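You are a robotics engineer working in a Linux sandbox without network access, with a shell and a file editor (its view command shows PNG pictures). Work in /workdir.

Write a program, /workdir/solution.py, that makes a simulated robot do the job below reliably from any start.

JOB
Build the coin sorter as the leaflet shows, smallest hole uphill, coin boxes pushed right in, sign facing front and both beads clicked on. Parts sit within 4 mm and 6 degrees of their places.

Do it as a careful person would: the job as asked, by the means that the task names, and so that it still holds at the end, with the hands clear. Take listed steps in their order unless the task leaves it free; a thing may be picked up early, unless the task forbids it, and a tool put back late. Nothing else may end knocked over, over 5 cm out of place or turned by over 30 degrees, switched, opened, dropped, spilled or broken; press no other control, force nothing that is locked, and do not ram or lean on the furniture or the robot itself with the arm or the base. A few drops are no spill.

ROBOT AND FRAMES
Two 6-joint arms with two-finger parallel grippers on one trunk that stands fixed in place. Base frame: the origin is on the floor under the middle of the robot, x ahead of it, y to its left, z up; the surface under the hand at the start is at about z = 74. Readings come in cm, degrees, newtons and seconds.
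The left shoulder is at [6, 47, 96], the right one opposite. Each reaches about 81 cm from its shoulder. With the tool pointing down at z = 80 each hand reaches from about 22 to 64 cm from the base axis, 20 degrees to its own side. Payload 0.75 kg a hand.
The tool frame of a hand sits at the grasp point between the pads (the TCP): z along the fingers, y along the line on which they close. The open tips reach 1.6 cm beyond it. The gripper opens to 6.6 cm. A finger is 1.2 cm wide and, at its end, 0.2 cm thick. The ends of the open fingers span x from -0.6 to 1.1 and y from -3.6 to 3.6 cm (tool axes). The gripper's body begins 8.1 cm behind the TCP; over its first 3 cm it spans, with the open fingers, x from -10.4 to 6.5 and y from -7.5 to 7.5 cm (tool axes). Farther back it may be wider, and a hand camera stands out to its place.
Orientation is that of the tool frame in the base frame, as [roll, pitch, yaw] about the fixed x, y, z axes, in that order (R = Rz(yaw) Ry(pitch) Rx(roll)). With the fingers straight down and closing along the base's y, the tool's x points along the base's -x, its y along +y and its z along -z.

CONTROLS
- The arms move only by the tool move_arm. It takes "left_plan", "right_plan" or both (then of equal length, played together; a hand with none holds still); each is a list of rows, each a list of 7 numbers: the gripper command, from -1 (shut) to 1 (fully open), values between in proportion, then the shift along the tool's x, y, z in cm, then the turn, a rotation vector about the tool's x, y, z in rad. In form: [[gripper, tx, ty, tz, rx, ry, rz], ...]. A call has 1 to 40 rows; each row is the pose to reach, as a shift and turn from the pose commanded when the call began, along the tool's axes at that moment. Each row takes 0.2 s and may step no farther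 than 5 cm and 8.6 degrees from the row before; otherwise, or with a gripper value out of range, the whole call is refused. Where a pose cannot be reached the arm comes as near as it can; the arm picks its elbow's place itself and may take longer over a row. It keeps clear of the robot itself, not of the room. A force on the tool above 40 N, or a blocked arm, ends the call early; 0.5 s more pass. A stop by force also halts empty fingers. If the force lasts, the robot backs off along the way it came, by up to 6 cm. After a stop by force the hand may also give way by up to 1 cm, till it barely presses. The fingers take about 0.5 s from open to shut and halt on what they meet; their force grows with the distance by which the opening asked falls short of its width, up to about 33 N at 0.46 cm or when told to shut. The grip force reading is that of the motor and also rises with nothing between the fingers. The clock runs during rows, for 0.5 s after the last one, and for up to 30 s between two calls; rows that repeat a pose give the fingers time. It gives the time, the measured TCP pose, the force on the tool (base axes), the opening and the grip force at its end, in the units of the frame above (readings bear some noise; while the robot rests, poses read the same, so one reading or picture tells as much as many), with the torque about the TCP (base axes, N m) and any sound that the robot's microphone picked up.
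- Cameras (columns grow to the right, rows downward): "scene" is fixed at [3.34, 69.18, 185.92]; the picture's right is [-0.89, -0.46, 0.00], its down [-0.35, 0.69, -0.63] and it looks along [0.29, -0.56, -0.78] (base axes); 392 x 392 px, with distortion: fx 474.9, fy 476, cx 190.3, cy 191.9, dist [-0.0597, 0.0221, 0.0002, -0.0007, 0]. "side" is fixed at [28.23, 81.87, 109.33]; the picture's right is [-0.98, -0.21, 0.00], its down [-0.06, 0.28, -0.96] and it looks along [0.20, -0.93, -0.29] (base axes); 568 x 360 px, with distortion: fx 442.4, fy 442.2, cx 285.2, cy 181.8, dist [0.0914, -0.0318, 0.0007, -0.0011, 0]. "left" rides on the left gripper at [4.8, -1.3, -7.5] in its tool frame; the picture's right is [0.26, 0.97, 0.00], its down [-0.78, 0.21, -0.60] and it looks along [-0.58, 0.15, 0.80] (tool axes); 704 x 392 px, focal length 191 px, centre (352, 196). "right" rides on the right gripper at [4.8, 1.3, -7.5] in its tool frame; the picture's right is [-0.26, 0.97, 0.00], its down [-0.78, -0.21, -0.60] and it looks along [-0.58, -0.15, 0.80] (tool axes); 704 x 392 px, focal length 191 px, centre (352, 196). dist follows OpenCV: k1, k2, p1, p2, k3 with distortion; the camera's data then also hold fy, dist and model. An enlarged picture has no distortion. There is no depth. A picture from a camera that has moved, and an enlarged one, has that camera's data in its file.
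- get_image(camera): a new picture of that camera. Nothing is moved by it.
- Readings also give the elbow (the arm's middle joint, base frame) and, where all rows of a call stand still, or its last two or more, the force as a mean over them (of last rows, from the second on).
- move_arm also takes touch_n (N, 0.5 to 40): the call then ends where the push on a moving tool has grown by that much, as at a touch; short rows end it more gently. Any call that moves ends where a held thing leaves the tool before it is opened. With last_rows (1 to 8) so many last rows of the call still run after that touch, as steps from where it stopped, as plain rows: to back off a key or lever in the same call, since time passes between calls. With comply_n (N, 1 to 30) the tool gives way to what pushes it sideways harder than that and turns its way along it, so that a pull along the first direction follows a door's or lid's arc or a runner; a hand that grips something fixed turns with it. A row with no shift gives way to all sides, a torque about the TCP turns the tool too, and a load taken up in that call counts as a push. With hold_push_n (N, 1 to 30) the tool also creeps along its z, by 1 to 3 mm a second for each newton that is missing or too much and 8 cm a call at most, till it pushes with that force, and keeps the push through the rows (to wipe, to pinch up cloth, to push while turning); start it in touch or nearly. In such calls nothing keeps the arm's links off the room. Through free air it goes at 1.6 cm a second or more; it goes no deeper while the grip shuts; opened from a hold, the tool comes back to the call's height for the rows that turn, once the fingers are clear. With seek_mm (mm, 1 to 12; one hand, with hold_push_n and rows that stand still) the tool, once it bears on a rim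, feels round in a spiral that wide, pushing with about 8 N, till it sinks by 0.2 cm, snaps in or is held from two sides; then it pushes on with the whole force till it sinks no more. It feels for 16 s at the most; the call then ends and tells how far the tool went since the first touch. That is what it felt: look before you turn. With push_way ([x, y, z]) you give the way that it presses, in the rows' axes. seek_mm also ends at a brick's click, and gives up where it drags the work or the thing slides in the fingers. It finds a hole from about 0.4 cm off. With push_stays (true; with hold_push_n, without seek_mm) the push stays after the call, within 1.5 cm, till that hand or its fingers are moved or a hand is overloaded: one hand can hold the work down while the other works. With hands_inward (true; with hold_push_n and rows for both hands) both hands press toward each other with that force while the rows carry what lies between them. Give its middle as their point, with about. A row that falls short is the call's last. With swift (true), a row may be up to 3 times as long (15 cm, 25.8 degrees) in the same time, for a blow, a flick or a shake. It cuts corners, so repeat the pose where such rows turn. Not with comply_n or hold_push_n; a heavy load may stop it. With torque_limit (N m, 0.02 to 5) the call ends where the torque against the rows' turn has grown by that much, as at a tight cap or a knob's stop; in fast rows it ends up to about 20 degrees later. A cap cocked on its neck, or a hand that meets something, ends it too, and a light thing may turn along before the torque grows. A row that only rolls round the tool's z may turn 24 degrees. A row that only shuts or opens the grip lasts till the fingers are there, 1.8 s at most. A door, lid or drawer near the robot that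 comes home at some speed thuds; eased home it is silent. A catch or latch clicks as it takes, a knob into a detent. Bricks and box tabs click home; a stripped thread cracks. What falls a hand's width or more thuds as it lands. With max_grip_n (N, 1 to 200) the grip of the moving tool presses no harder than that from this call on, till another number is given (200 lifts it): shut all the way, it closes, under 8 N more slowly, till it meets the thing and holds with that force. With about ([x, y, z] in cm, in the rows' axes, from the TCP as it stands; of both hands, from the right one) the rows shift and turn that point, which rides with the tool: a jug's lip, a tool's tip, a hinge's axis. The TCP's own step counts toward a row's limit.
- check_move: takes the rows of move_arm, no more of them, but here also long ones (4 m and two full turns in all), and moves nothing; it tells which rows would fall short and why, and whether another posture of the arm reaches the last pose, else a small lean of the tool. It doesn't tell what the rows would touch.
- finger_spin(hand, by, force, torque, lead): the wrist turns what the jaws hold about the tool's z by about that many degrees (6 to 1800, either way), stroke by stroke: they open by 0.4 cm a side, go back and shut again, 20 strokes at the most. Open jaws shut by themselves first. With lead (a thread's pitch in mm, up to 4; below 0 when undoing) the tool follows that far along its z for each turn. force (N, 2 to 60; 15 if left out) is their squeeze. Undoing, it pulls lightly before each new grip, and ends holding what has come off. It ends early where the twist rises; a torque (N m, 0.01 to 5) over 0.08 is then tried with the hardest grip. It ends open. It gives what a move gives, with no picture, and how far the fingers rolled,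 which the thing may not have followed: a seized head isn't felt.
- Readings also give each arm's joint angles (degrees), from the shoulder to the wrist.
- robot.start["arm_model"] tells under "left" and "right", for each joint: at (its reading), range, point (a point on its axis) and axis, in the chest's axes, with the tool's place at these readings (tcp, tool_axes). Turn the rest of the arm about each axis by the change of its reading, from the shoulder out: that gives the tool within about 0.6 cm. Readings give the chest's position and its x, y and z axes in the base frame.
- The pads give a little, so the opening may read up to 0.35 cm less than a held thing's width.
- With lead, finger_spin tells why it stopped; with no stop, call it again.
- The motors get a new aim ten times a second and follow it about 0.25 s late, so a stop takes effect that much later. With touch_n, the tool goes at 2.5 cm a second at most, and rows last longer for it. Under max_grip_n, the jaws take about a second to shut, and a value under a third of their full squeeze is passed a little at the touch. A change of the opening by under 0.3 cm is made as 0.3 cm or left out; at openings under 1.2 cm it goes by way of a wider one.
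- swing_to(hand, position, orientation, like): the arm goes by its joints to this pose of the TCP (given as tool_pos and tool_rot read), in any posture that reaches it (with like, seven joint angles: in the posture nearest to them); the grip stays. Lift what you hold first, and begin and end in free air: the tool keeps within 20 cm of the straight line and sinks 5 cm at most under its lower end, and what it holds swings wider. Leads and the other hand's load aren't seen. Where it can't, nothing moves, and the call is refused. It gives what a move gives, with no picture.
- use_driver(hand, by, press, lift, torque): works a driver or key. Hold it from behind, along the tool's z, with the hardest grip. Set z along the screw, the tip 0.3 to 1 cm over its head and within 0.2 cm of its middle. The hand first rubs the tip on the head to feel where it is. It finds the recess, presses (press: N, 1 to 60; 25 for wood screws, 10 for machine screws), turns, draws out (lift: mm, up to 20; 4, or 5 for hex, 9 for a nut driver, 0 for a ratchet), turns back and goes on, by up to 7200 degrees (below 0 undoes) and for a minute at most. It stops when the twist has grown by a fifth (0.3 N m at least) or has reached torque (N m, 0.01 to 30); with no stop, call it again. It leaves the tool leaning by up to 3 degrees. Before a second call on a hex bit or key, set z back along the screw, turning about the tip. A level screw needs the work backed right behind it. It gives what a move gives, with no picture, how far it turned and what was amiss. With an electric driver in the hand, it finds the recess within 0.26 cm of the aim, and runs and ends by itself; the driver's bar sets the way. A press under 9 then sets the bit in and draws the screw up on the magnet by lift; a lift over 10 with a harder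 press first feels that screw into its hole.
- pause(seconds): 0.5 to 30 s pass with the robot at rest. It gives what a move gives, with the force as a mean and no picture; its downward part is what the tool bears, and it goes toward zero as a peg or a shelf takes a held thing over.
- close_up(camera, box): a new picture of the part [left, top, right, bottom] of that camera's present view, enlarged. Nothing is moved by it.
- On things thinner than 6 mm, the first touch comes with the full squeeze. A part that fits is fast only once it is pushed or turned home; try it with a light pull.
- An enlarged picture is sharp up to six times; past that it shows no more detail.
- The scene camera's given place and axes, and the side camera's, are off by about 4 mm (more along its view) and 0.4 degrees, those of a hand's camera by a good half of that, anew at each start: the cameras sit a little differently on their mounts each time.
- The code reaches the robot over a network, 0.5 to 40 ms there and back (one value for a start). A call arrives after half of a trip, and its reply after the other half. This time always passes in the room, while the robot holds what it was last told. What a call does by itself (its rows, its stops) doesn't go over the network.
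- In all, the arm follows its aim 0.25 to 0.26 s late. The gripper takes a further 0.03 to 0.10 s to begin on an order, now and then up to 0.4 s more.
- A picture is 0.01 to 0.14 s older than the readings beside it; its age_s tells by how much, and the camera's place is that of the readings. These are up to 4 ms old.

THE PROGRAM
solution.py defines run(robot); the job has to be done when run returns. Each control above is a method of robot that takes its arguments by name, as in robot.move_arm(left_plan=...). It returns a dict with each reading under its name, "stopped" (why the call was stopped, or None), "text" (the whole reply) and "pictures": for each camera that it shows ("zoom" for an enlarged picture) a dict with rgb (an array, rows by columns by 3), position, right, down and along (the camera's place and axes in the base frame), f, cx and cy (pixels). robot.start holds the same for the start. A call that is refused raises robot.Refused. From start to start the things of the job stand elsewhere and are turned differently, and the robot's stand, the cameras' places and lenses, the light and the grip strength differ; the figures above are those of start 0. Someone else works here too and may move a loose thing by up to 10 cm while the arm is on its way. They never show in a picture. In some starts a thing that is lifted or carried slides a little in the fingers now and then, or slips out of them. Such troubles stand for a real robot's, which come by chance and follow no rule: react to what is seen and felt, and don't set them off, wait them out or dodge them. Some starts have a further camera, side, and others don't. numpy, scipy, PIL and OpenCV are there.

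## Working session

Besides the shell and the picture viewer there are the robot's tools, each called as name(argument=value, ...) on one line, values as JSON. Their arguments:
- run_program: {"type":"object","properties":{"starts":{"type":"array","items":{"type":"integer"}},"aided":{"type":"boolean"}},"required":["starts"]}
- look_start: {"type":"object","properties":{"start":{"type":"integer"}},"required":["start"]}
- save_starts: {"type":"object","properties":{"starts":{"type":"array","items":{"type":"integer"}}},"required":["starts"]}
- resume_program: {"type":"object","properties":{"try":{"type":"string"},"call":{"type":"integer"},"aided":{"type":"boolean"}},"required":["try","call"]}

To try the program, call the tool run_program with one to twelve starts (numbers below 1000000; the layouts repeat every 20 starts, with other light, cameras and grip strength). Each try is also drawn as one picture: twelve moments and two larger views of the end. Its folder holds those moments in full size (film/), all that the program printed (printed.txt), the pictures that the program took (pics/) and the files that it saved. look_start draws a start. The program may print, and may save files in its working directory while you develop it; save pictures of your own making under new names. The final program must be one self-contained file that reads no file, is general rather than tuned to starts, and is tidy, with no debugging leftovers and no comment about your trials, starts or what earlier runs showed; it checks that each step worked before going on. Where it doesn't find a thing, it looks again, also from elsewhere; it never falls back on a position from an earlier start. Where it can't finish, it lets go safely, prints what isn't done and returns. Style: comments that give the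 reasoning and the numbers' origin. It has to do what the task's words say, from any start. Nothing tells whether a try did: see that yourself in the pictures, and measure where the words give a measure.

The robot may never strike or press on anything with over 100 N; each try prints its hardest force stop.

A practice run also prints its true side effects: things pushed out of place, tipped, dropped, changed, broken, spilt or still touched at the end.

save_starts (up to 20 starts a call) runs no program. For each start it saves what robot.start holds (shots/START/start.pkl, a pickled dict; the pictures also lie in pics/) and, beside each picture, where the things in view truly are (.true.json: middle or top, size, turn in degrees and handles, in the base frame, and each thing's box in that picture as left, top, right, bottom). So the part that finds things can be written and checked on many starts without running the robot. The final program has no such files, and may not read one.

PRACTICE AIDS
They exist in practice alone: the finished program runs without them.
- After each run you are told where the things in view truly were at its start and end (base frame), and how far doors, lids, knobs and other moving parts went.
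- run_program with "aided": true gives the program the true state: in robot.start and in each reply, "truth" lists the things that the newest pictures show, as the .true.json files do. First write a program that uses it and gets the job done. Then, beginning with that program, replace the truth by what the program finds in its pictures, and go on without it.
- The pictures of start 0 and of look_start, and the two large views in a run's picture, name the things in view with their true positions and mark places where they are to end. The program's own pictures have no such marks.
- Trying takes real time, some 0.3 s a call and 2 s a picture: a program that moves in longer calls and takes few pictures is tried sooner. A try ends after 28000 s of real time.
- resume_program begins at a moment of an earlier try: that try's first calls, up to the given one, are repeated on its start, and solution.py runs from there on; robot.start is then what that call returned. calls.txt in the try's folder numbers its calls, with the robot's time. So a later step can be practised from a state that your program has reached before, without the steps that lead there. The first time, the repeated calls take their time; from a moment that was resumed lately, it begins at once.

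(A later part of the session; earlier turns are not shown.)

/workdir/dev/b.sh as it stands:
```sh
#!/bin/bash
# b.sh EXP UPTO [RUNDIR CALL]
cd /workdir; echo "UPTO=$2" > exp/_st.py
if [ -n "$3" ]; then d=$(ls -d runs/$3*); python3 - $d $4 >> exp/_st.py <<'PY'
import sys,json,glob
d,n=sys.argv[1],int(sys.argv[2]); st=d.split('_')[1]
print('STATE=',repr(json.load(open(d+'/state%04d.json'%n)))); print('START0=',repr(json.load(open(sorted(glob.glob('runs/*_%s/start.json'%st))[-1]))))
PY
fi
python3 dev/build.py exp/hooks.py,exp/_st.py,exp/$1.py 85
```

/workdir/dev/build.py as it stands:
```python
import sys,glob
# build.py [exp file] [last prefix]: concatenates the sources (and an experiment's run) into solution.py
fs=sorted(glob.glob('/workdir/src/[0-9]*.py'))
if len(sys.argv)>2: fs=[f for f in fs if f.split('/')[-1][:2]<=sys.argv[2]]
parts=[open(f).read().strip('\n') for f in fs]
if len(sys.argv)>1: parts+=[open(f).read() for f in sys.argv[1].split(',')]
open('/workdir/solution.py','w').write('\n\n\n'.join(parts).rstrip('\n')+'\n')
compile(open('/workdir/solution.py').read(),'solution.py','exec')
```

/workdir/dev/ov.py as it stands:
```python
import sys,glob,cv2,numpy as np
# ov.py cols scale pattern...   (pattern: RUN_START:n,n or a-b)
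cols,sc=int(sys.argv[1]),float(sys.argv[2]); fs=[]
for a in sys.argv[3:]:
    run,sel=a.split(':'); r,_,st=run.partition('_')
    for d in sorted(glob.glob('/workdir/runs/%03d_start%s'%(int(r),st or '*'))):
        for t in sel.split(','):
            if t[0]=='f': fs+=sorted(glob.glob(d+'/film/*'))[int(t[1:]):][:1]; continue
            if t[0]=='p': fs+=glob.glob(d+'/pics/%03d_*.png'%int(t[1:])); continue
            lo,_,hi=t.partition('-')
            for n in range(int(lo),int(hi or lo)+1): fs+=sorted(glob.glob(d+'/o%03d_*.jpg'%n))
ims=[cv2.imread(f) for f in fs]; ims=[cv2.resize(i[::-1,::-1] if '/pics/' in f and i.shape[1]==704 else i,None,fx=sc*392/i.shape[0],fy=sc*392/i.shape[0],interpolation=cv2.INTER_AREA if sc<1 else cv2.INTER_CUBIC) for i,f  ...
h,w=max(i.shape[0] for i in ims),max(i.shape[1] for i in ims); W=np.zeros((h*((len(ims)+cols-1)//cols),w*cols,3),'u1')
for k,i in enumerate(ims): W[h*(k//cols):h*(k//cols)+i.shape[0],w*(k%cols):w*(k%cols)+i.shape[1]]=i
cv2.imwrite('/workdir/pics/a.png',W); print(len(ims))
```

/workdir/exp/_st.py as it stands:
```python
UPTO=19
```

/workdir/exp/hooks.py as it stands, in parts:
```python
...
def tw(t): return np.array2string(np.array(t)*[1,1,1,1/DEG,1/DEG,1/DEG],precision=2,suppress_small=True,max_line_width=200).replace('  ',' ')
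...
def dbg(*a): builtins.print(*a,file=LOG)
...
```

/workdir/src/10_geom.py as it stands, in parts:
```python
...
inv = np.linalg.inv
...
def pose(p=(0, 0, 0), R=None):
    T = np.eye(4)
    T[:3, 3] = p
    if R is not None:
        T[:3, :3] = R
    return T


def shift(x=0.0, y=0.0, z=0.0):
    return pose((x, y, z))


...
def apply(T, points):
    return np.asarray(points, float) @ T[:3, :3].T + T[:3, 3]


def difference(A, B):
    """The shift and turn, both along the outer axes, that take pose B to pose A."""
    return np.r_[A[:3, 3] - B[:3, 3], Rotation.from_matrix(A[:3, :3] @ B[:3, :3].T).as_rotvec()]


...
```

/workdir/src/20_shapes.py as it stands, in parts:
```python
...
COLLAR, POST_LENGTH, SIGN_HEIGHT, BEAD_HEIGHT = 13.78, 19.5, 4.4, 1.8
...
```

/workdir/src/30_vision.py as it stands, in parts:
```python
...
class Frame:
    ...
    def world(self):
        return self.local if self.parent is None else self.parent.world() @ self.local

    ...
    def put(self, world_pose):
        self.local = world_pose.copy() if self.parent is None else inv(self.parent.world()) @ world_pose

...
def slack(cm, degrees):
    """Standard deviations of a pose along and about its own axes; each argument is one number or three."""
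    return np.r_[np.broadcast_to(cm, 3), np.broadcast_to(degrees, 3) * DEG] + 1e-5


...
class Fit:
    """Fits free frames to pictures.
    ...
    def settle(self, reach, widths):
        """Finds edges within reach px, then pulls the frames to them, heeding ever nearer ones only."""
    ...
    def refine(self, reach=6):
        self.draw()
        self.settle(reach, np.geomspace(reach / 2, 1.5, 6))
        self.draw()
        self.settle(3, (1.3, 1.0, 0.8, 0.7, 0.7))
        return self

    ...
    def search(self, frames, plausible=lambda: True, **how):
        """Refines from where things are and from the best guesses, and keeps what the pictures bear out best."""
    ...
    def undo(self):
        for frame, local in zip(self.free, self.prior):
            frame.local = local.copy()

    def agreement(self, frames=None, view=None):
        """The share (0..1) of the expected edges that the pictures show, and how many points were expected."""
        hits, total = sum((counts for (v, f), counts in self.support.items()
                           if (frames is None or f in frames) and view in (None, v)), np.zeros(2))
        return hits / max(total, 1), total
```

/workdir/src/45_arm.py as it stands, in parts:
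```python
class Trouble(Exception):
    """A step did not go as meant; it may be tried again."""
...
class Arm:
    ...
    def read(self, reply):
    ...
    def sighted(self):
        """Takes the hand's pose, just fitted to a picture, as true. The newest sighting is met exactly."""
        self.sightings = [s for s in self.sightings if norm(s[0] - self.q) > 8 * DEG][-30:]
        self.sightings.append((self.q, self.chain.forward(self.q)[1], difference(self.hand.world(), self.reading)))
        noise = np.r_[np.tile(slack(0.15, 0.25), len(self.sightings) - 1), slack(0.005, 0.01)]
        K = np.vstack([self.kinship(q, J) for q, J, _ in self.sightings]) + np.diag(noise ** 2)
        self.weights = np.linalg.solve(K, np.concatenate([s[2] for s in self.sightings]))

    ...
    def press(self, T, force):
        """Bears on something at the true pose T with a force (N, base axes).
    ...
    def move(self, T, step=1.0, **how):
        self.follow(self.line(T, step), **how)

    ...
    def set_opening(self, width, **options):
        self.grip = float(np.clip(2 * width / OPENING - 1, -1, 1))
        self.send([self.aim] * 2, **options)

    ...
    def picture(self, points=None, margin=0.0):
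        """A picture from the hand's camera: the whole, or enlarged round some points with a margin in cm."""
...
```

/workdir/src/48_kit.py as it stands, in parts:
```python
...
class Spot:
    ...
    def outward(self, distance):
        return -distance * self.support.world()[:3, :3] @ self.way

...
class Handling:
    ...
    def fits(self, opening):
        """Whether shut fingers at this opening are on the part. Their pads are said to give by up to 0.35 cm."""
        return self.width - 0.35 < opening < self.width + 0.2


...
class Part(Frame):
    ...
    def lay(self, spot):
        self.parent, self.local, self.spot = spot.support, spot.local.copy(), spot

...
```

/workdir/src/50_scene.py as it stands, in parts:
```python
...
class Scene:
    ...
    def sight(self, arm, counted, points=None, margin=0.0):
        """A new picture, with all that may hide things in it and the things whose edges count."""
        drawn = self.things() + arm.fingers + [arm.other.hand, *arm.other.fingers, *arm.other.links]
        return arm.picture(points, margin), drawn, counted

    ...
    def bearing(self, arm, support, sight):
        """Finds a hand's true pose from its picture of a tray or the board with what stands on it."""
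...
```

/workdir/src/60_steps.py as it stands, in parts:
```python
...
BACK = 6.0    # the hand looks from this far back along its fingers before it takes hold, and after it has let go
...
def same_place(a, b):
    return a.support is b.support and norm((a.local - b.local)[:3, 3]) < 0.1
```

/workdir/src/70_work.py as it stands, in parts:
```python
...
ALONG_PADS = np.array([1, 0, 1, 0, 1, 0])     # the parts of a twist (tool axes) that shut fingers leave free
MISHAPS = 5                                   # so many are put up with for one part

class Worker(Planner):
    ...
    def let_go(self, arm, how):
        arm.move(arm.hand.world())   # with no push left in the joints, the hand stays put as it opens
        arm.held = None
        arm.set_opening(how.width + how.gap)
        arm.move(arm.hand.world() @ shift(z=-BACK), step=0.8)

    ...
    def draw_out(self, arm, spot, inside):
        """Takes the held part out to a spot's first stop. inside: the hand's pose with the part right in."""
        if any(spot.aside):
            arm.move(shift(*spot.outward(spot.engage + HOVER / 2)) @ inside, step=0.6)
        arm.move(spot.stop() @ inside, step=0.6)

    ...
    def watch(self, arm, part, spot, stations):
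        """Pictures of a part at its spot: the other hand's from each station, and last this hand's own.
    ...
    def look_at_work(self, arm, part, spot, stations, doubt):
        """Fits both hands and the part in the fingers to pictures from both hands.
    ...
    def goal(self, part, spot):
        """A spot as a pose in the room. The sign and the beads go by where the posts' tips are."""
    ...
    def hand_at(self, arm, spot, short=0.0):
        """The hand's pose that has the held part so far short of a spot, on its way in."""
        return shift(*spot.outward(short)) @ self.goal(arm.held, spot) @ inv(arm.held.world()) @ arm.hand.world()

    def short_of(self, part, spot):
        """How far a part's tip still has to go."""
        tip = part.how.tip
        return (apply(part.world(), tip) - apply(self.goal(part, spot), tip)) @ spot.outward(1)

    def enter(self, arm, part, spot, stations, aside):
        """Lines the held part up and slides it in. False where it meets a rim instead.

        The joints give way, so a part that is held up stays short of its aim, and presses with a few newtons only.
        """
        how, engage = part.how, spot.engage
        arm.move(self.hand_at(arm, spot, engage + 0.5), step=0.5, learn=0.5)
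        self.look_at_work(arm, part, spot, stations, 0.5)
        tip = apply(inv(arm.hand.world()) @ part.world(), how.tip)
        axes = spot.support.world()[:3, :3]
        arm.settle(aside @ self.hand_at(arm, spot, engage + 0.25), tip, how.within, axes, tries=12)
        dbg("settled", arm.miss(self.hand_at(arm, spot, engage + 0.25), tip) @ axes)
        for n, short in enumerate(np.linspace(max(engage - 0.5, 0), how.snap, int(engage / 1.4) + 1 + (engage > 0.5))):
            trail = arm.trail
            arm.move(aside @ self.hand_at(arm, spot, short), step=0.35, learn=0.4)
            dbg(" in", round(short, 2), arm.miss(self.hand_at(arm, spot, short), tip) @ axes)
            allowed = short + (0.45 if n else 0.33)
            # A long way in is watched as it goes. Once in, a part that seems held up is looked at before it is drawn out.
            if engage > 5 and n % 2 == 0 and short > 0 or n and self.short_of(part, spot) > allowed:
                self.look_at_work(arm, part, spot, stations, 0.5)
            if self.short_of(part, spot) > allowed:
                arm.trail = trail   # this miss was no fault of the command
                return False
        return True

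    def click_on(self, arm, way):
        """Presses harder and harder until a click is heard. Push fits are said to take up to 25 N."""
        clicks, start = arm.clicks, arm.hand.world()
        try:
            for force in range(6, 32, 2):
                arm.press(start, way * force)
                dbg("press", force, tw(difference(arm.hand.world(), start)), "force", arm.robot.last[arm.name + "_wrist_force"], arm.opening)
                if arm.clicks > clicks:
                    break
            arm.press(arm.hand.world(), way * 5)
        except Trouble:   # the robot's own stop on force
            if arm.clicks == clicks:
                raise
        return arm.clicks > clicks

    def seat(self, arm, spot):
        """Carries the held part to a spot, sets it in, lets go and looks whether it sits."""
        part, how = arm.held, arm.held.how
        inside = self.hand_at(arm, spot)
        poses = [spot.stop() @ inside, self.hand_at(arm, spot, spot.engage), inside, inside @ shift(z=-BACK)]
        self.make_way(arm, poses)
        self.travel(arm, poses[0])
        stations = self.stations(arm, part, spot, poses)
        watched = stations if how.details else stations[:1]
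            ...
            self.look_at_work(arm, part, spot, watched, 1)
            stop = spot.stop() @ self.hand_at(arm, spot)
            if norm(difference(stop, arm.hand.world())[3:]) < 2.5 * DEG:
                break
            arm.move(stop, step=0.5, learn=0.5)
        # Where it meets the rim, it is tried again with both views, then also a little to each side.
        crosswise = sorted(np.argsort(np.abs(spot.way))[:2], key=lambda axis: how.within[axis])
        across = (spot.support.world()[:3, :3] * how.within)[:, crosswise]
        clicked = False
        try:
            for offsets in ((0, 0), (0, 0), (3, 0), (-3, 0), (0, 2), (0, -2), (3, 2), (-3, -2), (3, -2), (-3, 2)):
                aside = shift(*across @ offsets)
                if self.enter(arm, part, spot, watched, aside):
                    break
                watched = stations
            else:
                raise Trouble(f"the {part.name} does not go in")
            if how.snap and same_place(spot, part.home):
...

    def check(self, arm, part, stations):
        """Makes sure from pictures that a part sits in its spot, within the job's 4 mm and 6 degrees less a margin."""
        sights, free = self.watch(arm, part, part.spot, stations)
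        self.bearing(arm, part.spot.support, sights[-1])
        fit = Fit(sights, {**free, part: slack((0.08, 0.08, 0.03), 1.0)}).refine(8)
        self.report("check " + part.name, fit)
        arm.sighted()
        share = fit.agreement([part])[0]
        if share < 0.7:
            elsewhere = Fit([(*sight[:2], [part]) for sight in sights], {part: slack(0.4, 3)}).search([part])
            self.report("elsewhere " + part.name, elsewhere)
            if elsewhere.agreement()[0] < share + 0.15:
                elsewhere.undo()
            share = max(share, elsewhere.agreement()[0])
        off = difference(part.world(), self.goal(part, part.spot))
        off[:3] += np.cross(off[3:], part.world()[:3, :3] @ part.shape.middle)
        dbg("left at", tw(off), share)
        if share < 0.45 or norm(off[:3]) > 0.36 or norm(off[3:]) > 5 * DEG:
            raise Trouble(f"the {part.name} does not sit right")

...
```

```bash
cd /workdir
python3 - <<'E'
p='src/70_work.py'; s=open(p).read()
old=s[s.index('    def click_on('):s.index('    def seat(')]
s=s.replace(old,'')
old=s[s.index('        clicked = False\n'):s.index('    def check(')]
new='''        snap = how.snap * same_place(spot, part.home)
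        try:
            for offsets in ((0, 0), (0, 0), (3, 0), (-3, 0), (0, 2), (0, -2), (3, 2), (-3, -2), (3, -2), (-3, 2)):
                aside = shift(*across @ offsets)
                if self.enter(arm, part, spot, watched, aside, snap):
                    break
                watched = stations
            else:
                raise Trouble(f"the {part.name} does not go in")
            clicks = arm.clicks
            arm.press(aside @ self.hand_at(arm, spot, snap), -spot.outward(how.push))
            self.look_at_work(arm, part, spot, watched, 1)
            dbg("seen", tw(difference(inv(spot.support.world()) @ part.world(), spot.local)))
            if self.short_of(part, spot) > snap + 0.3:
                raise Trouble(f"the {part.name} does not go right in")
        except Trouble:
            if how.fits(arm.opening):
                self.draw_out(arm, spot, self.hand_at(arm, spot))
            raise
        snap *= arm.clicks == clicks
        reached = shift(*spot.outward(snap)) @ self.goal(part, spot)
        part.lay(spot)
        part.put(reached)
        self.let_go(arm, how)
        if snap:
            self.click_on(arm, part, watched)
        self.check(arm, part, watched)

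    def click_on(self, arm, part, stations):
        """Presses a bead home with the shut fingertips on its top; between the pads it would slip before it clicks."""
        def over(height):
            R = arm.hand.world()[:3, :3]
            return pose(apply(part.world(), (0, 0, BEAD_HEIGHT)) + part.spot.outward(height) - R @ NAIL, R)

        arm.set_opening(0)
        clicks = arm.clicks
        for _ in range(3):
            arm.move(over(1.2), step=0.6, learn=0.5)
            self.look_at(arm, part, stations)
            arm.settle(over(0.3), NAIL, (0.12, 0.12, 0.2))
            touch = over(0)
            with suppress(Trouble):   # the robot's own stop on force may end it
                for force in range(4, 32, 2):   # push fits are said to take up to 25 N
                    arm.press(touch, -part.spot.outward(force))
                    dbg("press", force, tw(difference(arm.hand.world(), touch)), "force", arm.robot.last[arm.name + "_wrist_force"], arm.opening)
                    if arm.clicks > clicks:
                        break
            arm.move(over(1.2), step=0.6)
            if arm.clicks > clicks:
                part.put(self.goal(part, part.spot))
                return arm.move(arm.hand.world() @ shift(z=-BACK), step=0.8)
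        raise Trouble(f"the {part.name} does not click")

    def look_at(self, arm, part, stations):
        """Fits a part that has been let go to pictures from both hands. Gives the share of its edges that are seen."""
        sights, free = self.watch(arm, part, part.spot, stations)
        self.bearing(arm, part.spot.support, sights[-1])
        fit = Fit(sights, {**free, part: slack((0.08, 0.08, 0.03), 1.0)}).refine(8)
        self.report("check " + part.name, fit)
        arm.sighted()
        share = fit.agreement([part])[0]
        if share < 0.7:
            elsewhere = Fit([(*sight[:2], [part]) for sight in sights], {part: slack(0.4, 3)}).search([part])
            self.report("elsewhere " + part.name, elsewhere)
            if elsewhere.agreement()[0] < share + 0.15:
                elsewhere.undo()
            share = max(share, elsewhere.agreement()[0])
        return share

'''
s=s.replace(old,new)
old=s[s.index('    def check('):s.index('        off = difference(part.world(), self.goal')]
new='''    def check(self, arm, part, stations):
        """Makes sure from pictures that a part sits in its spot, within the job's 4 mm and 6 degrees less a margin."""
        share = self.look_at(arm, part, stations)
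'''
s=s.replace(old,new)
s=s.replace("def enter(self, arm, part, spot, stations, aside):","def enter(self, arm, part, spot, stations, aside, snap):")
s=s.replace("np.linspace(max(engage - 0.5, 0), how.snap,","np.linspace(max(engage - 0.5, 0), snap,")
s=s.replace('''MISHAPS = 5 ''','''NAIL = np.array([0.88, 0, 1.6])               # the corner of the fingertips that is lowest when the tool leans
MISHAPS = 5 ''')
open(p,'w').write(s)
E
ls runs/030_start3/state* runs/030_start12/state* | tail -30; grep -n "checkpoint" runs/030_start3/log.txt | tail -3;  dev/b.sh e5 19 030_start3 1346
```

```text
runs/030_start12/state0992.json
runs/030_start12/state1126.json
runs/030_start12/state1292.json
runs/030_start12/state2013.json
runs/030_start3/state0026.json
runs/030_start3/state0040.json
runs/030_start3/state0073.json
runs/030_start3/state0112.json
runs/030_start3/state0148.json
runs/030_start3/state0184.json
runs/030_start3/state0227.json
runs/030_start3/state0260.json
runs/030_start3/state0298.json
runs/030_start3/state0337.json
runs/030_start3/state0368.json
runs/030_start3/state0401.json
runs/030_start3/state0438.json
runs/030_start3/state0473.json
runs/030_start3/state0511.json
runs/030_start3/state0556.json
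runs/030_start3/state0609.json
runs/030_start3/state0659.json
runs/030_start3/state0709.json
runs/030_start3/state0757.json
runs/030_start3/state0803.json
runs/030_start3/state0875.json
runs/030_start3/state0968.json
runs/030_start3/state1234.json
runs/030_start3/state1295.json
runs/030_start3/state1346.json
776:-- checkpoint 1234 clock 2016 cpu 380
808:-- checkpoint 1295 clock 2160 cpu 412
833:-- checkpoint 1346 clock 2256 cpu 427
```

resume_program(try="030_start3", call=1346)

```text
start 3: the program ran to its end; ended at 2647 s after 240 calls; force stops 0; side effects: none; picture: runs/031_start3/film.png
truly, at the start (base frame, cm): stop wall middle [48.0, -35.7, 77.7], turned -90.0 degrees; upright rib middle [66.0, 18.7, 81.0], turned -90.0 degrees; upright rib middle [66.0, 33.7, 80.5], turned -90.0 degrees; upright rib middle [66.0, 13.7, 80.1], turned -90.0 degrees; upright rib middle [66.0, 23.7, 79.6], turned -90.0 degrees; upright rib middle [66.0, 28.7, 79.6], turned -90.0 degrees; holed ramp middle [42.5, -35.7, 75.6], turned -90.0 degrees; side rail middle [63.4, -35.7, 80.0], turned -90.0 degrees; side rail middle [58.6, -35.7, 80.0], turned -90.0 degrees; coin slot block middle [43.2, 29.7, 75.6], turned 0.0 degrees; coin box middle [53.7, 20.3, 76.1], turned -90.0 degrees; coin box middle [53.7, 33.9, 76.1], turned -90.0 degrees; coin box middle [53.7, 13.5, 76.1], turned -90.0 degrees; coin box middle [53.7, 27.1, 76.1], turned -90.0 degrees; sign post middle [68.5, -30.7, 84.1], turned -90.0 degrees; sign post middle [68.5, -40.7, 84.1], turned -90.0 degrees
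truly, at the end (base frame, cm): stop wall middle [55.1, -8.7, 77.5], turned -96.0 degrees; upright rib middle [51.0, 2.1, 80.8], turned -95.0 degrees; upright rib middle [50.6, -3.0, 80.3], turned -96.0 degrees; upright rib middle [50.1, -8.2, 79.9], turned -96.0 degrees; upright rib middle [49.6, -13.3, 79.4], turned -95.0 degrees; upright rib middle [49.1, -18.6, 79.4], turned -95.0 degrees; holed ramp middle [50.3, -6.7, 85.2], turned -95.0 degrees; side rail middle [47.3, -7.1, 84.9], turned -95.0 degrees; side rail middle [53.1, -7.6, 84.9], turned -95.0 degrees; coin slot block middle [51.1, 2.3, 90.0], turned 85.0 degrees; coin box middle [50.2, -0.5, 77.4], turned -96.0 degrees; coin box middle [49.7, -5.6, 77.4], turned -96.0 degrees; coin box middle [49.1, -10.8, 77.4], turned -96.0 degrees; coin box middle [48.6, -15.9, 77.4], turned -96.0 degrees; sign post middle [56.2, -16.3, 85.4], turned -83.0 degrees; sign post middle [57.6, -1.4, 85.4], turned -80.0 degrees
Mishap: the left arm cannot reach.
Mishap: the board is not where it was.
Mishap: the left bead is not where it was.
Mishap: the left bead is not where it was.
Mishap: the left bead is not where it was.
Mishap: the left bead is not where it was.
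TROUBLE the left bead could not be brought to its place
Not done: left bead.
```

```bash
cd /workdir; head -60 runs/031_start3/log.txt | cut -c1-200
```

```text
== left bead left lean 50 [0.  0.  1.1] to [ 6.9   7.5  18.18]
  #515 bearing 0.70/315 left ha[ 0.13 -0.14 -0.04 -0.1  0.09 -0.34] left tr[ 0.  0.01 0.  0.  0.  -0.04]
  #516 locate left bead 0.74/322 left ha[-0.02 0.01 -0.04 0.02 0.08 -0.02] left be[ 0.08 0.01 0.02 -0.  0.26 -0. ] left bead 0.98/52
  #517 bearing 0.78/230 left ha[-0.  0.09 -0.01 0.3  0.09 0.04] left tr[ 0.01 -0.01 -0.  0.  0.  0.07]
  #518 locate left bead 0.78/249 left ha[ 0.02 0.07 -0.03 0.09 -0.04 0.13] left be[-0.01 0.06 0.  -0.03 -0.14 -0.07] left bead 0.96/58
pinch miss [ 0.05 -0.03  0.05]
opening 1.67
stations [array([-15.99, -17.07,  19.22]), array([-28.52,  -1.22,  10.98])]
  #519 bearing 0.87/376 right h[ 0.42 0.45 0.03 0.52 -0.77 1.08] board[ 0.02 -0.  0.  -0.  0.  0.04]
  #520 bearing 0.84/320 right h[ 0.06 0.03 0.07 -0.5  0.01 -0.21] board[-0.  -0.  0.  0.  0.  -0.01]
  #521 search left bead 0.79/708 left ha[ 0.37 -0.23 -0.23 0.33 -0.36 0.58] pads[ 0.11 -0.03 -0.19 0.36 1.56 -0.36] left bead 0.78/160
  #522 work left bead 0.87/1713 left ha[-0.01 -0.  0.02 0.02 0.05 -0.03] pads[-0.01 0.02 0.04 -0.12 -0.82 0.07] left bead 0.88/160
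  #523 bearing 0.83/217 right h[-0.  -0.01 0.  0.07 0.03 -0.12] board[-0.03 0.07 -0.  0.  -0.  -0.36]
  #524 bearing 0.91/241 right h[ 0.06 0.02 -0.07 -0.05 -0.04 0.21] board[ 0.02 0.02 -0.  -0.  0.  0.08]
  #525 work left bead 0.84/1505 left ha[ 0.  0.08 0.1  0.35 -0.07 0.26] pads[ 0.05 0.02 -0.06 -0.59 1.31 0.85] left bead 0.73/198
settled [ 0.03  0.05 -0.09]
 in 0.82 [-0.09 -0.01  0.01]
 in 0.62 [-0.08  0.02  0.15]
  #526 bearing 0.87/221 right h[ 0.01 -0.07 -0.28 -0.  0.12 0.01] board[ 0.02 0.08 -0.  -0.  -0.  -0. ]
  #527 bearing 0.86/209 right h[-0.05 0.1  0.03 0.01 -0.04 0.1 ] board[-0.02 -0.05 -0.  0.  -0.  0.14]
  #528 search left bead 0.85/518 left ha[ 0.02 0.04 -0.13 0.08 0.15 -0. ] pads[-0.03 0.02 0.02 -0.03 0.27 0.05] left bead 0.83/197
  #529 work left bead 0.88/1423 left ha[ 0.03 -0.06 -0.  -0.18 -0.13 -0.12] pads[ 0.  0.02 -0.  -0.03 0.  -0.03] left bead 0.84/197
seen [ 0.06 -0.06 0.57 -0.07 1.4 -0.19]
  #530 bearing 0.82/288 right h[-0.05 0.06 -0.02 0.32 0.35 -0.23] board[-0.01 -0.03 -0.  0.  -0.  0.14]
  #531 bearing 0.88/315 right h[-0.06 0.13 0.21 0.15 0.34 0.04] board[ 0.  -0.09 0.  0.  -0.  0.11]
  #532 bearing 0.87/637 left ha[-0.05 -0.07 0.06 -0.26 0.13 -0.27] board[ 0.  0.02 -0.  -0.  -0.  -0.09]
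  #533 check left bead 0.87/1865 left ha[ 0.  0.03 0.  0.1 -0.03 0.06] left be[ 0.02 0.01 -0.03 -1.11 0.4 -0.03] left bead 0.88/348
press 4 [ 0.  -0.1  0.02 -0.24 0.2  0.29] force [-6.0, 4.4, 9.1] 0.0
press 6 [-0.43 0.04 -3.18 2.13 2.42 -0.47] force [-12.8, 7.7, 0.6] 0.0
press 8 [-0.47 0.09 -3.95 2.72 3.  -0.6 ] force [-8.1, 4.5, 2.3] 0.0
press 10 [-0.46 0.14 -4.6  3.03 3.43 -0.43] force [0.3, -0.2, 5.8] 0.0
press 12 [-0.55 0.29 -5.66 3.9  4.13 -0.46] force [-5.6, 3.9, 2.3] 0.0
press 14 [-0.69 0.28 -6.64 4.4  4.82 -0.85] force [-7.4, 4.0, 2.4] 0.0
press 16 [-0.69 0.38 -6.95 4.66 5.16 -0.48] force [-3.8, 1.9, 5.6] 0.0
press 18 [-0.77 0.33 -7.14 4.6  5.44 -0.6 ] force [-1.2, 1.0, 10.0] 0.0
press 20 [-0.77 0.3 -7.22 4.18 5.91 -0.51] force [-2.8, 2.2, 12.7] 0.0
press 22 [-0.74 0.32 -7.28 4.26 6.16 0.07] force [-5.2, 4.5, 16.0] 0.0
press 24 [-0.7  0.3 -7.29 4.1  6.22 0. ] force [-10.0, 8.6, 18.2] 0.0
press 26 [-0.72 0.32 -7.32 4.11 6.56 -0. ] force [-15.3, 11.9, 20.9] 0.0
press 28 [-0.7  0.33 -7.36 4.03 6.5 -0.01] force [-4.3, 2.6, 26.2] 0.0
press 30 [-0.69 0.3 -7.39 3.78 6.68 0.18] force [0.3, 0.8, 29.4] 0.0
  #534 bearing 0.63/350 right h[ 0.24 -0.05 0.03 -0.97 -0.17 -0.74] board[ 0.03 0.09 0.  -0.  -0.  -0.93]
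  #535 bearing 0.78/292 right h[ 0.26 -0.12 -0.13 -0.34 -0.31 -0.35] board[ 0.1  0.07 0.  -0.  0.  -0.49]
  #536 bearing 0.75/786 left ha[ 0.26 -0.34 -0.18 -0.81 -0.44 0.02] board[ 0.02 -0.  0.  0.  0.  -0.05]
  #537 check left bead 0.82/2091 left ha[-0.03 0.13 0.08 0.37 0.11 -0.01] left be[-0.04 0.11 0.01 -0.85 0.43 0.86] left bead 0.90/324
press 4 [ 0.01 -0.03 0.05 -0.12 0.16 0.19] force [10.1, -7.5, 14.0] 0.0
press 6 [-0.11 -0.04 -2.43 1.71 1.71 -0.11] force [1.5, -2.6, 4.8] 0.0
press 8 [-0.3  0.04 -3.71 2.51 2.82 -0.33] force [-6.8, 4.5, 2.3] 0.0
press 10 [-0.46 0.22 -4.94 3.46 3.89 -0.2 ] force [-15.7, 10.6, 0.3] 0.0
press 12 [-0.62 0.28 -6.05 4.18 4.59 -0.63] force [-22.0, 17.5, -1.2] 0.0
press 14 [-0.69 0.37 -7.07 4.85 5.36 -0.62] force [8.9, -7.5, 4.8] 0.0
press 16 [-0.67 0.38 -7.36 4.93 5.42 -0.52] force [5.7, -4.7, 6.8] 0.0
press 18 [-0.76 0.45 -7.67 5.05 6.1 -0.31] force [-13.9, 9.5, 6.0] 0.0
press 20 [-0.7  0.42 -7.77 5.  6.17 -0.18] force [-8.9, 5.9, 9.0] 0.0
press 22 [-0.69 0.42 -7.93 4.96 6.54 -0.04] force [-19.0, 13.9, 12.5] 0.0
press 24 [-0.7  0.4 -7.98 4.87 6.66 -0.08] force [-17.0, 12.4, 14.9] 0.0
press 26 [-0.73 0.41 -8.08 4.97 7.02 -0.17] force [-20.4, 15.3, 17.2] 0.0
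press 28 [-0.66 0.35 -8.11 4.71 7.03 0.09] force [-1.2, 0.9, 24.3] 0.0
press 30 [-0.77 0.36 -8.24 4.72 7.34 0.08] force [-6.4, 4.1, 26.7] 0.0
Mishap: the left arm cannot reach.
```

```bash
cd /workdir && ls runs/031_start3/o533* runs/031_start3/o537*; python3 dev/ov.py 3 0.9 31_3:533,537
```

```text
runs/031_start3/o533_0.jpg
runs/031_start3/o533_1.jpg
runs/031_start3/o533_2.jpg
runs/031_start3/o533_3.jpg
runs/031_start3/o533_4.jpg
runs/031_start3/o537_0.jpg
runs/031_start3/o537_1.jpg
runs/031_start3/o537_2.jpg
runs/031_start3/o537_3.jpg
runs/031_start3/o537_4.jpg
10
```

View /workdir/pics/a.png

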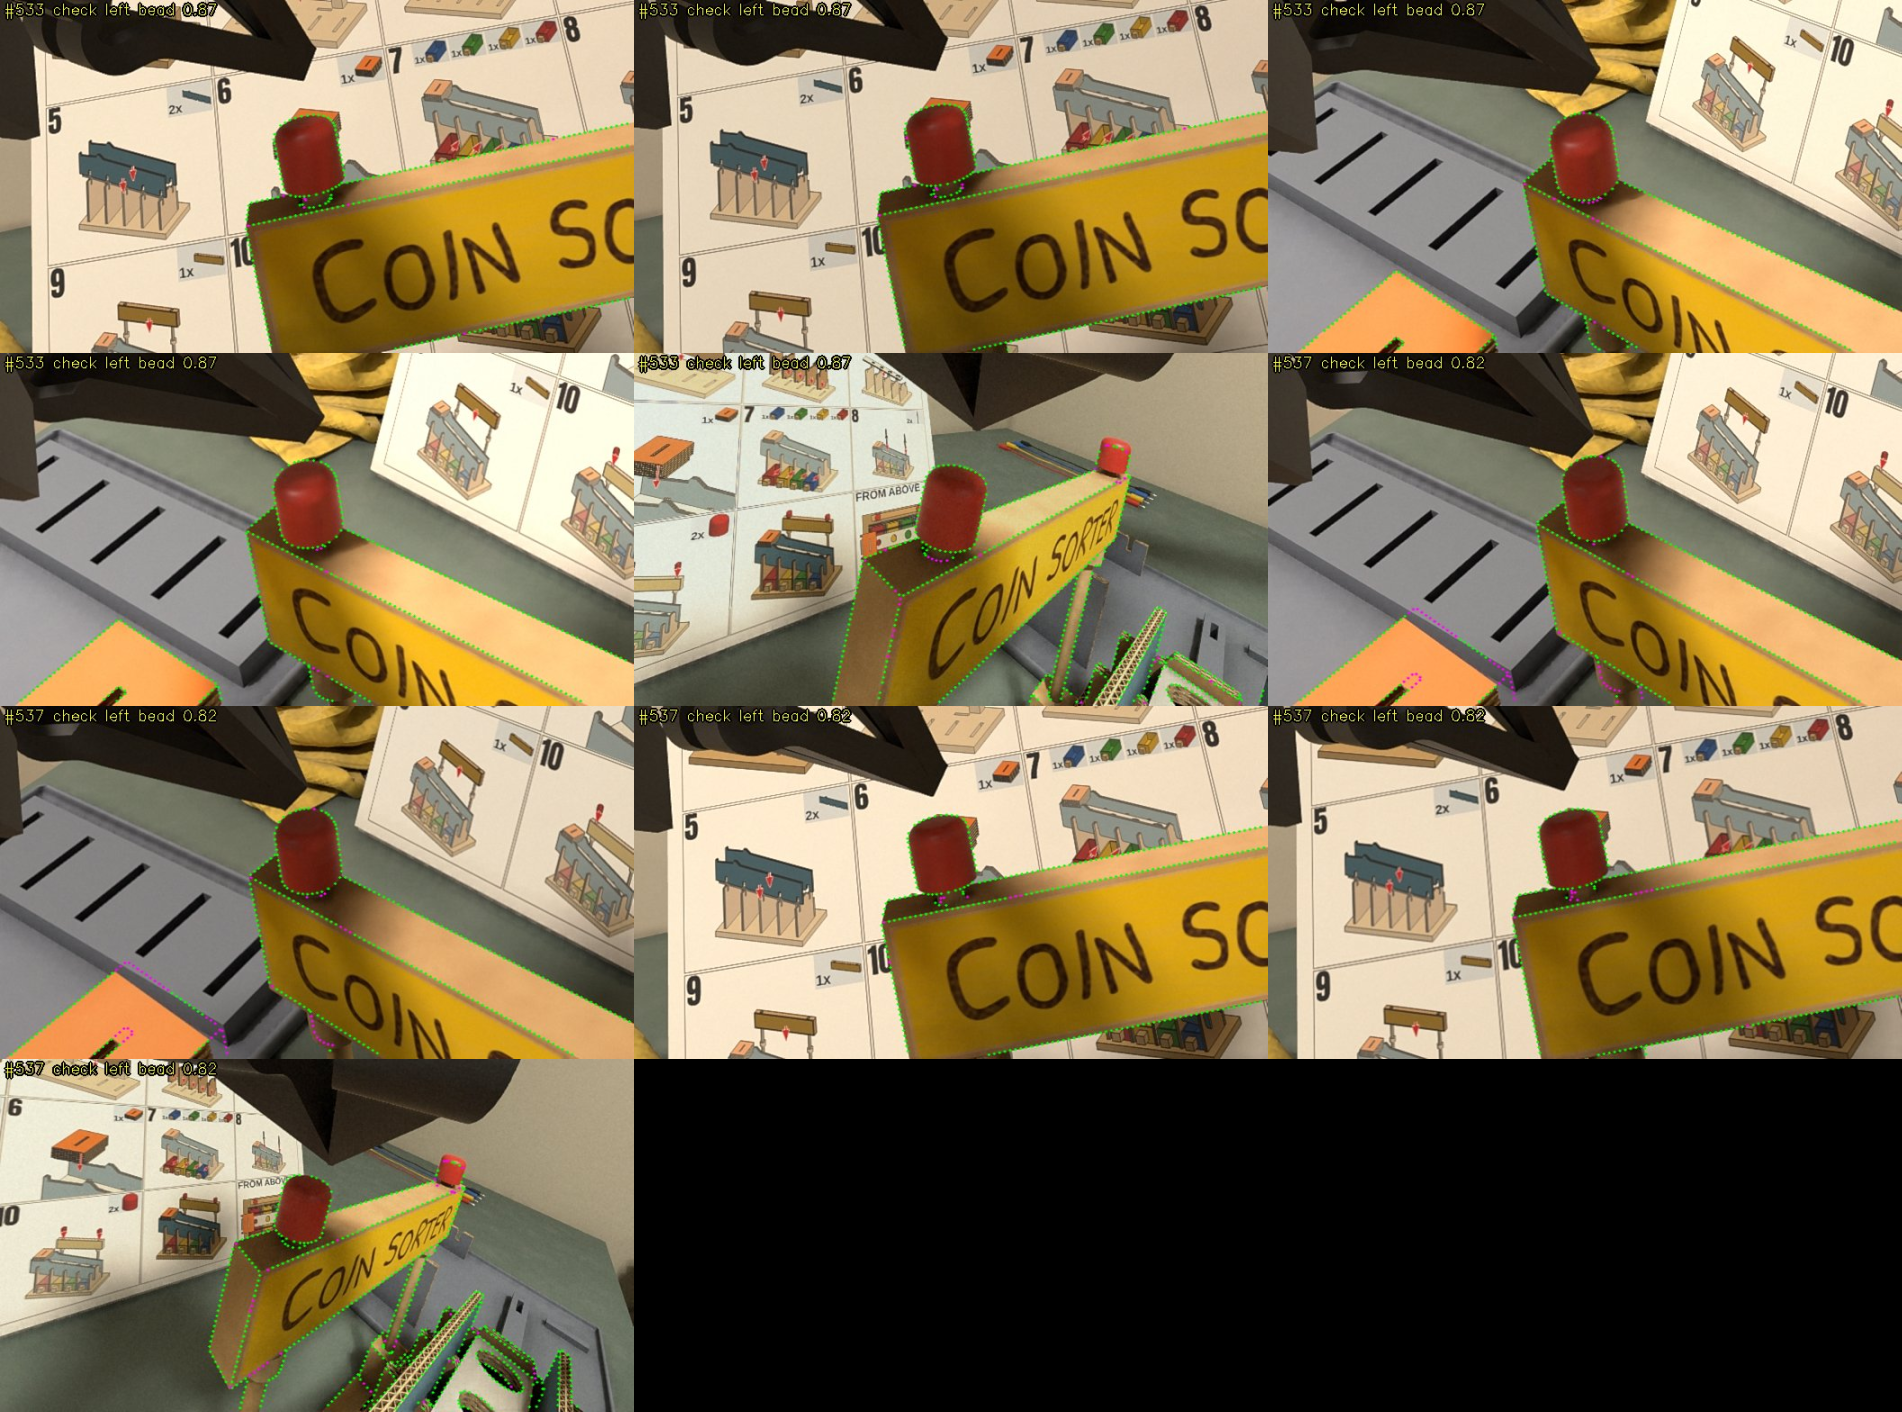

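```bash
cd /workdir && grep -n "" runs/031_start3/calls.txt | sed -n 1,5p | cut -c1-200; python3 - <<'E'
p='/workdir/src/70_work.py'; s=open(p).read()
s=s.replace('''                    if arm.clicks > clicks:
                        break
            arm.move(over(1.2), step=0.6)''','''                    dbg(arm.other.picture(apply(part.world(), [(0, 0, 0), (0, 0, -20)]), 3), arm.other.picture(apply(part.world(), [(0, 0, 0)]), 3)) #TMP
                    if force > 7: raise SystemError #TMP
                    if arm.clicks > clicks:
                        break
            arm.move(over(1.2), step=0.6)''').replace("range(4, 32, 2):   # push","range(2, 32, 1):   # push")
open(p,'w').write(s)
E
dev/b.sh e5 19 030_start3 1346
```

```text
1:1 1.4 s move_arm
2:2 2.7 s move_arm
3:3 2.7 s get_image
4:4 3.8 s move_arm
5:5 3.8 s get_image
```

resume_program(try="030_start3", call=1346)

```text
start 3: the program ran to its end; ended at 2374 s after 87 calls; force stops 0; side effects: cs bead0 is still touched; picture: runs/032_start3/film.png
truly, at the start (base frame, cm): stop wall middle [48.0, -35.7, 77.7], turned -90.0 degrees; upright rib middle [66.0, 18.7, 81.0], turned -90.0 degrees; upright rib middle [66.0, 33.7, 80.5], turned -90.0 degrees; upright rib middle [66.0, 13.7, 80.1], turned -90.0 degrees; upright rib middle [66.0, 23.7, 79.6], turned -90.0 degrees; upright rib middle [66.0, 28.7, 79.6], turned -90.0 degrees; holed ramp middle [42.5, -35.7, 75.6], turned -90.0 degrees; side rail middle [63.4, -35.7, 80.0], turned -90.0 degrees; side rail middle [58.6, -35.7, 80.0], turned -90.0 degrees; coin slot block middle [43.2, 29.7, 75.6], turned 0.0 degrees; coin box middle [53.7, 20.3, 76.1], turned -90.0 degrees; coin box middle [53.7, 33.9, 76.1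], turned -90.0 degrees; coin box middle [53.7, 13.5, 76.1], turned -90.0 degrees; coin box middle [53.7, 27.1, 76.1], turned -90.0 degrees; sign post middle [68.5, -30.7, 84.1], turned -90.0 degrees; sign post middle [68.5, -40.7, 84.1], turned -90.0 degrees
truly, at the end (base frame, cm): stop wall middle [54.6, -8.6, 77.5], turned -91.0 degrees; upright rib middle [49.7, 1.8, 80.8], turned -91.0 degrees; upright rib middle [49.6, -3.3, 80.4], turned -91.0 degrees; upright rib middle [49.5, -8.5, 79.9], turned -91.0 degrees; upright rib middle [49.4, -13.7, 79.5], turned -91.0 degrees; upright rib middle [49.2, -18.9, 79.4], turned -91.0 degrees; holed ramp middle [49.5, -6.9, 85.2], turned -91.0 degrees; side rail middle [46.6, -7.6, 84.9], turned -91.0 degrees; side rail middle [52.4, -7.7, 84.9], turned -91.0 degrees; coin slot block middle [49.8, 2.1, 90.0], turned 89.0 degrees; coin box middle [49.0, -0.8, 77.4], turned -91.0 degrees; coin box middle [48.9, -5.9, 77.4], turned -91.0 degrees; coin box middle [48.8, -11.2, 77.4], turned -91.0 degrees; coin box middle [48.7, -16.3, 77.4], turned -91.0 degrees; sign post middle [56.4, -15.9, 85.5], turned -76.0 degrees; sign post middle [56.7, -0.8, 85.4], turned -76.0 degrees
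TROUBLE crash SystemError
```

```bash
cd /workdir && grep press runs/032_start3/log.txt; ls runs/032_start3/pics | grep png | tail -16; python3 - <<'E'
import glob,cv2,numpy as np
fs=sorted(glob.glob('/workdir/runs/032_start3/pics/*.png'))[-14:]
ims=[cv2.resize(cv2.imread(f)[::-1,::-1],(528,294)) for f in fs]
ims=ims[0::2]+[ims[0]*0]+ims[1::2]+[ims[0]*0]
cv2.imwrite('/workdir/pics/a.png',np.vstack([np.hstack(ims[k:k+4]) for k in range(0,16,4)]))
E
```

```text
press 2 [ 0.05 -0.04 0.08 -0.14 0.26 0.31] force [2.2, -1.8, 9.1] 0.0
press 3 [ 0.11 -0.09 0.04 -0.47 0.01 0.38] force [6.9, -4.8, 11.7] 0.0
press 4 [-0.15 -0.24 -0.3 -0.04 0.47 0.15] force [-1.0, 0.2, 8.8] 0.0
press 5 [-0.23 -0.27 -0.36 -0.16 0.68 0.12] force [-9.7, 6.1, 8.8] 0.0
press 6 [-0.2 -0.31 -0.39 -0.25 0.42 0.06] force [-4.5, 2.0, 10.4] 0.0
press 7 [-0.2 -0.34 -0.45 -0.31 0.52 -0.01] force [1.9, -2.7, 15.1] 0.0
press 8 [-0.21 -0.31 -0.5 -0.1  0.78 0.25] force [-4.0, 2.3, 15.8] 0.0
1478_zoom.png
1479_zoom.png
1482_zoom.png
1483_zoom.png
1485_zoom.png
1486_zoom.png
1488_zoom.png
1489_zoom.png
1491_zoom.png
1492_zoom.png
1494_zoom.png
1495_zoom.png
1498_zoom.png
1499_zoom.png
1501_zoom.png
1502_zoom.png
```

View /workdir/pics/a.png

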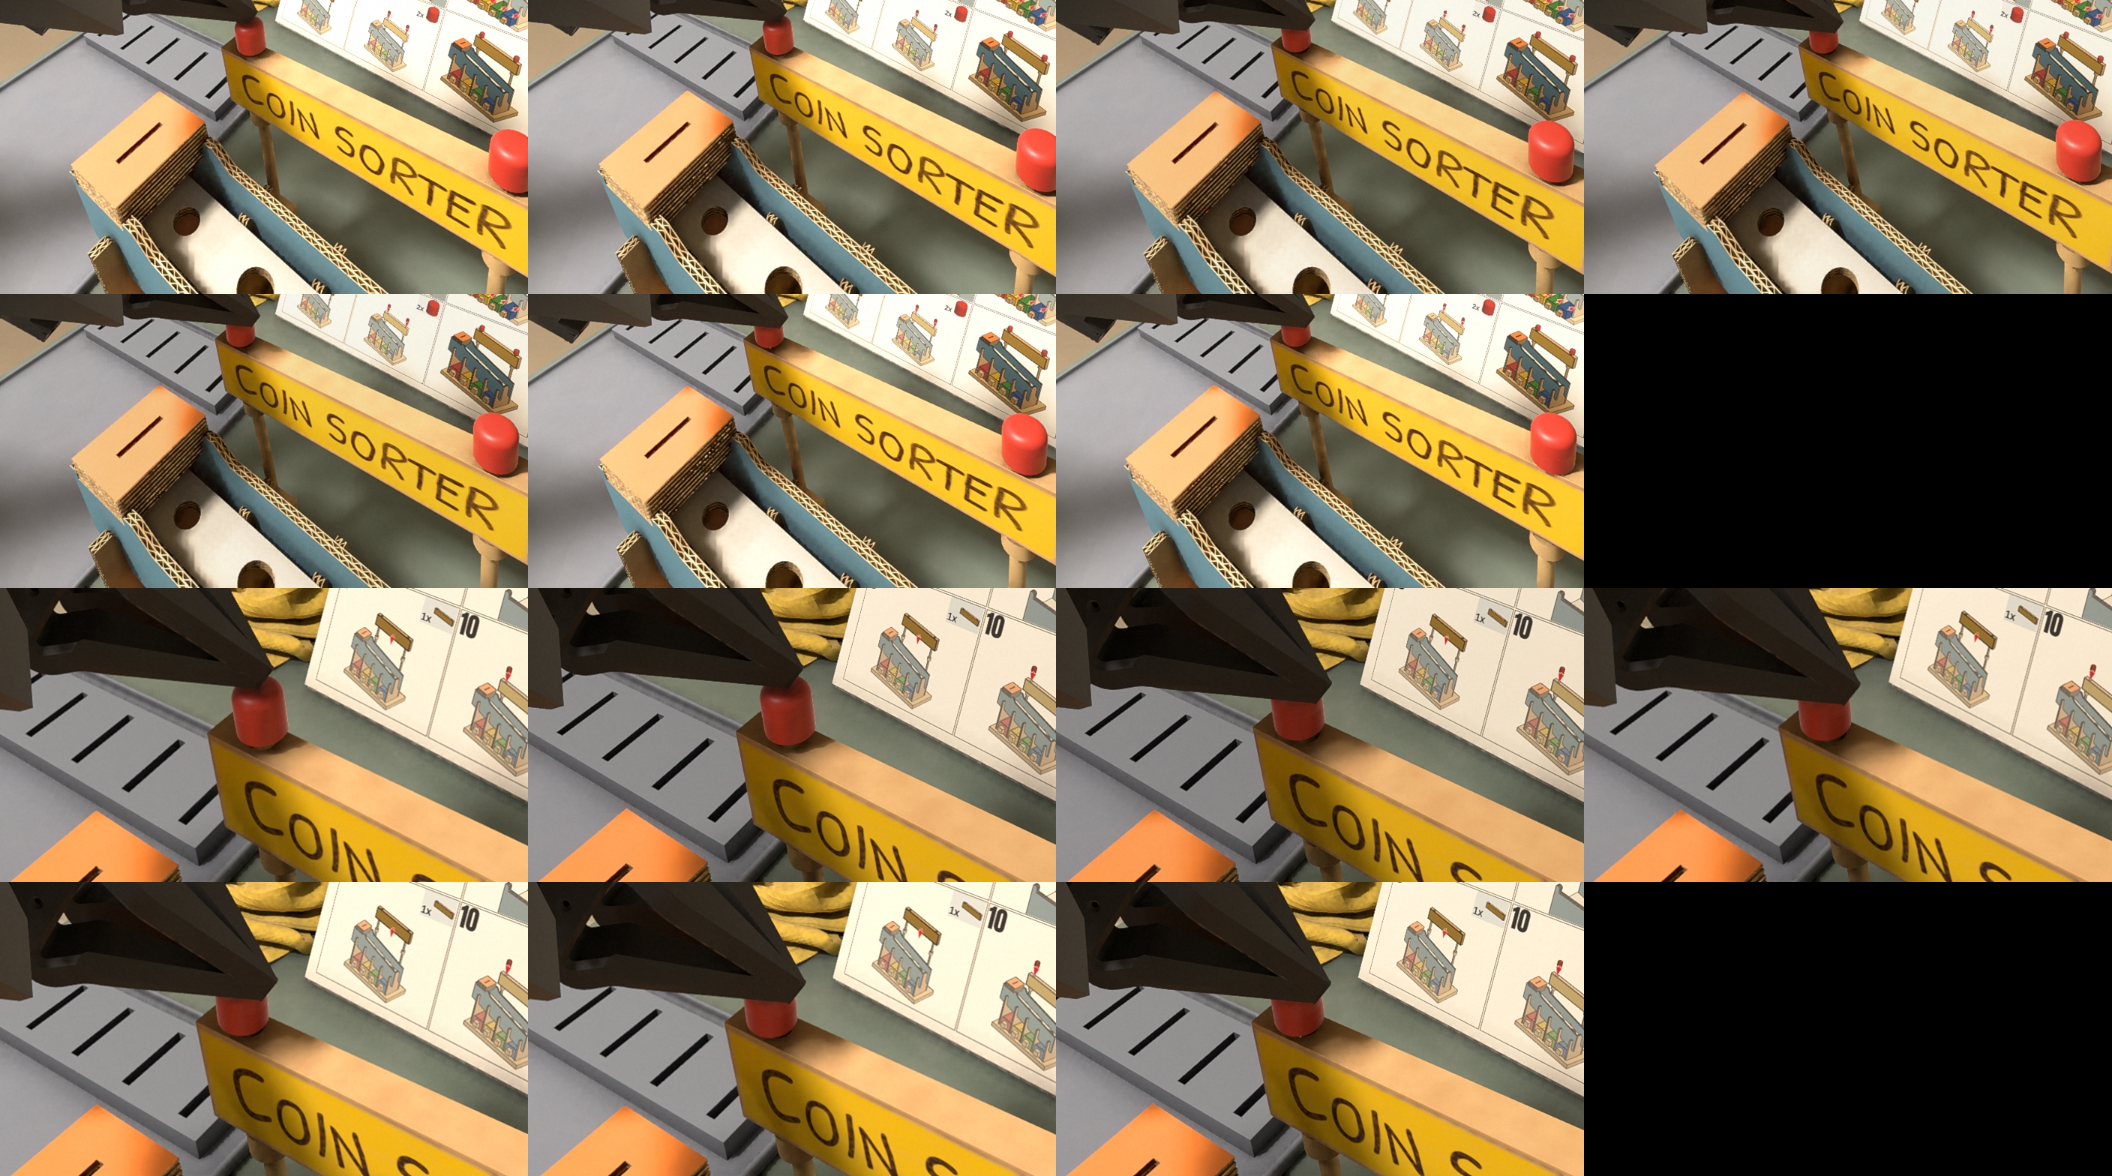

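```bash
cd /workdir && sed -i '/#TMP/d' src/70_work.py && cat dev/feas2.py
```

```text
import sys; exec(open('/workdir/dev/lib.py').read())
class R:
    Refused=Exception
    def __init__(s,n): s.start=pickle.load(open('/workdir/shots/%d/start.pkl'%n,'rb'))
def truth(n):
    T=[]
    for f in sorted(glob.glob('/workdir/shots/%d/**/*.true.json'%n,recursive=True)):
        for t in json.load(open(f))['things']:
            if not any(u['name']==t['name'] and u['centre']==t['centre'] for u in T): T.append(t)
    return T
def world(n):
    W=Worker(R(n)); T=truth(n)
    ribs=np.array([t['centre'] for t in T if t['name']=='upright rib']); wall=[t for t in T if t['name']=='stop wall'][0]
    W.left_tray.local=shift(ribs[:,0].mean()-11,ribs[:,1].mean(),TABLE)
    W.right_tray.local=shift(wall['centre'][0],wall['centre'][1],TABLE)@turn('z',wall['yaw']+90)
    W.board.local=shift(W.left_tray.local[0,3]+3.5,W.left_tray.local[1,3]-29.7,TABLE+BOARD)
    return W
def dry(W):
    out=[]; total=0
    for p in W.parts:
        for leg in range(3):
            if same_place(p.spot,p.home): break
            try: pl=W.next_leg(p)
            except Trouble: out.append('!'+p.name); total+=100; p.parent,p.local,p.spot=p.home.support,p.home.local,p.home; break
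            total+=pl.cost; p.parent,p.local,p.spot=pl.target.support,pl.target.local.copy(),pl.target
            if pl.cost>8: out.append('%s:%.0f'%(p.name.replace(' ',''),pl.cost))
    return total,out
if __name__=='__main__':
    if len(sys.argv)==1:
        for n in range(20):
            W=world(n); print(n,W.left_tray.local[:2,3],W.right_tray.local[:2,3],round(yaw_of(W.right_tray.local)),W.left.chain.shoulder,W.right.chain.shoulder,len(truth(n)))
    else:
        for n in map(int,sys.argv[1].split(',')):
            for x,dy in eval(sys.argv[2]):
                W=world(n); W.board.local[0,3]=x; W.board.local[1,3]+=dy; t=time.time(); c,o=dry(W); print(n,W.board.local[:2,3],round(c),' '.join(o),'(%.0fs)'%(time.time()-t),flush=True)
```

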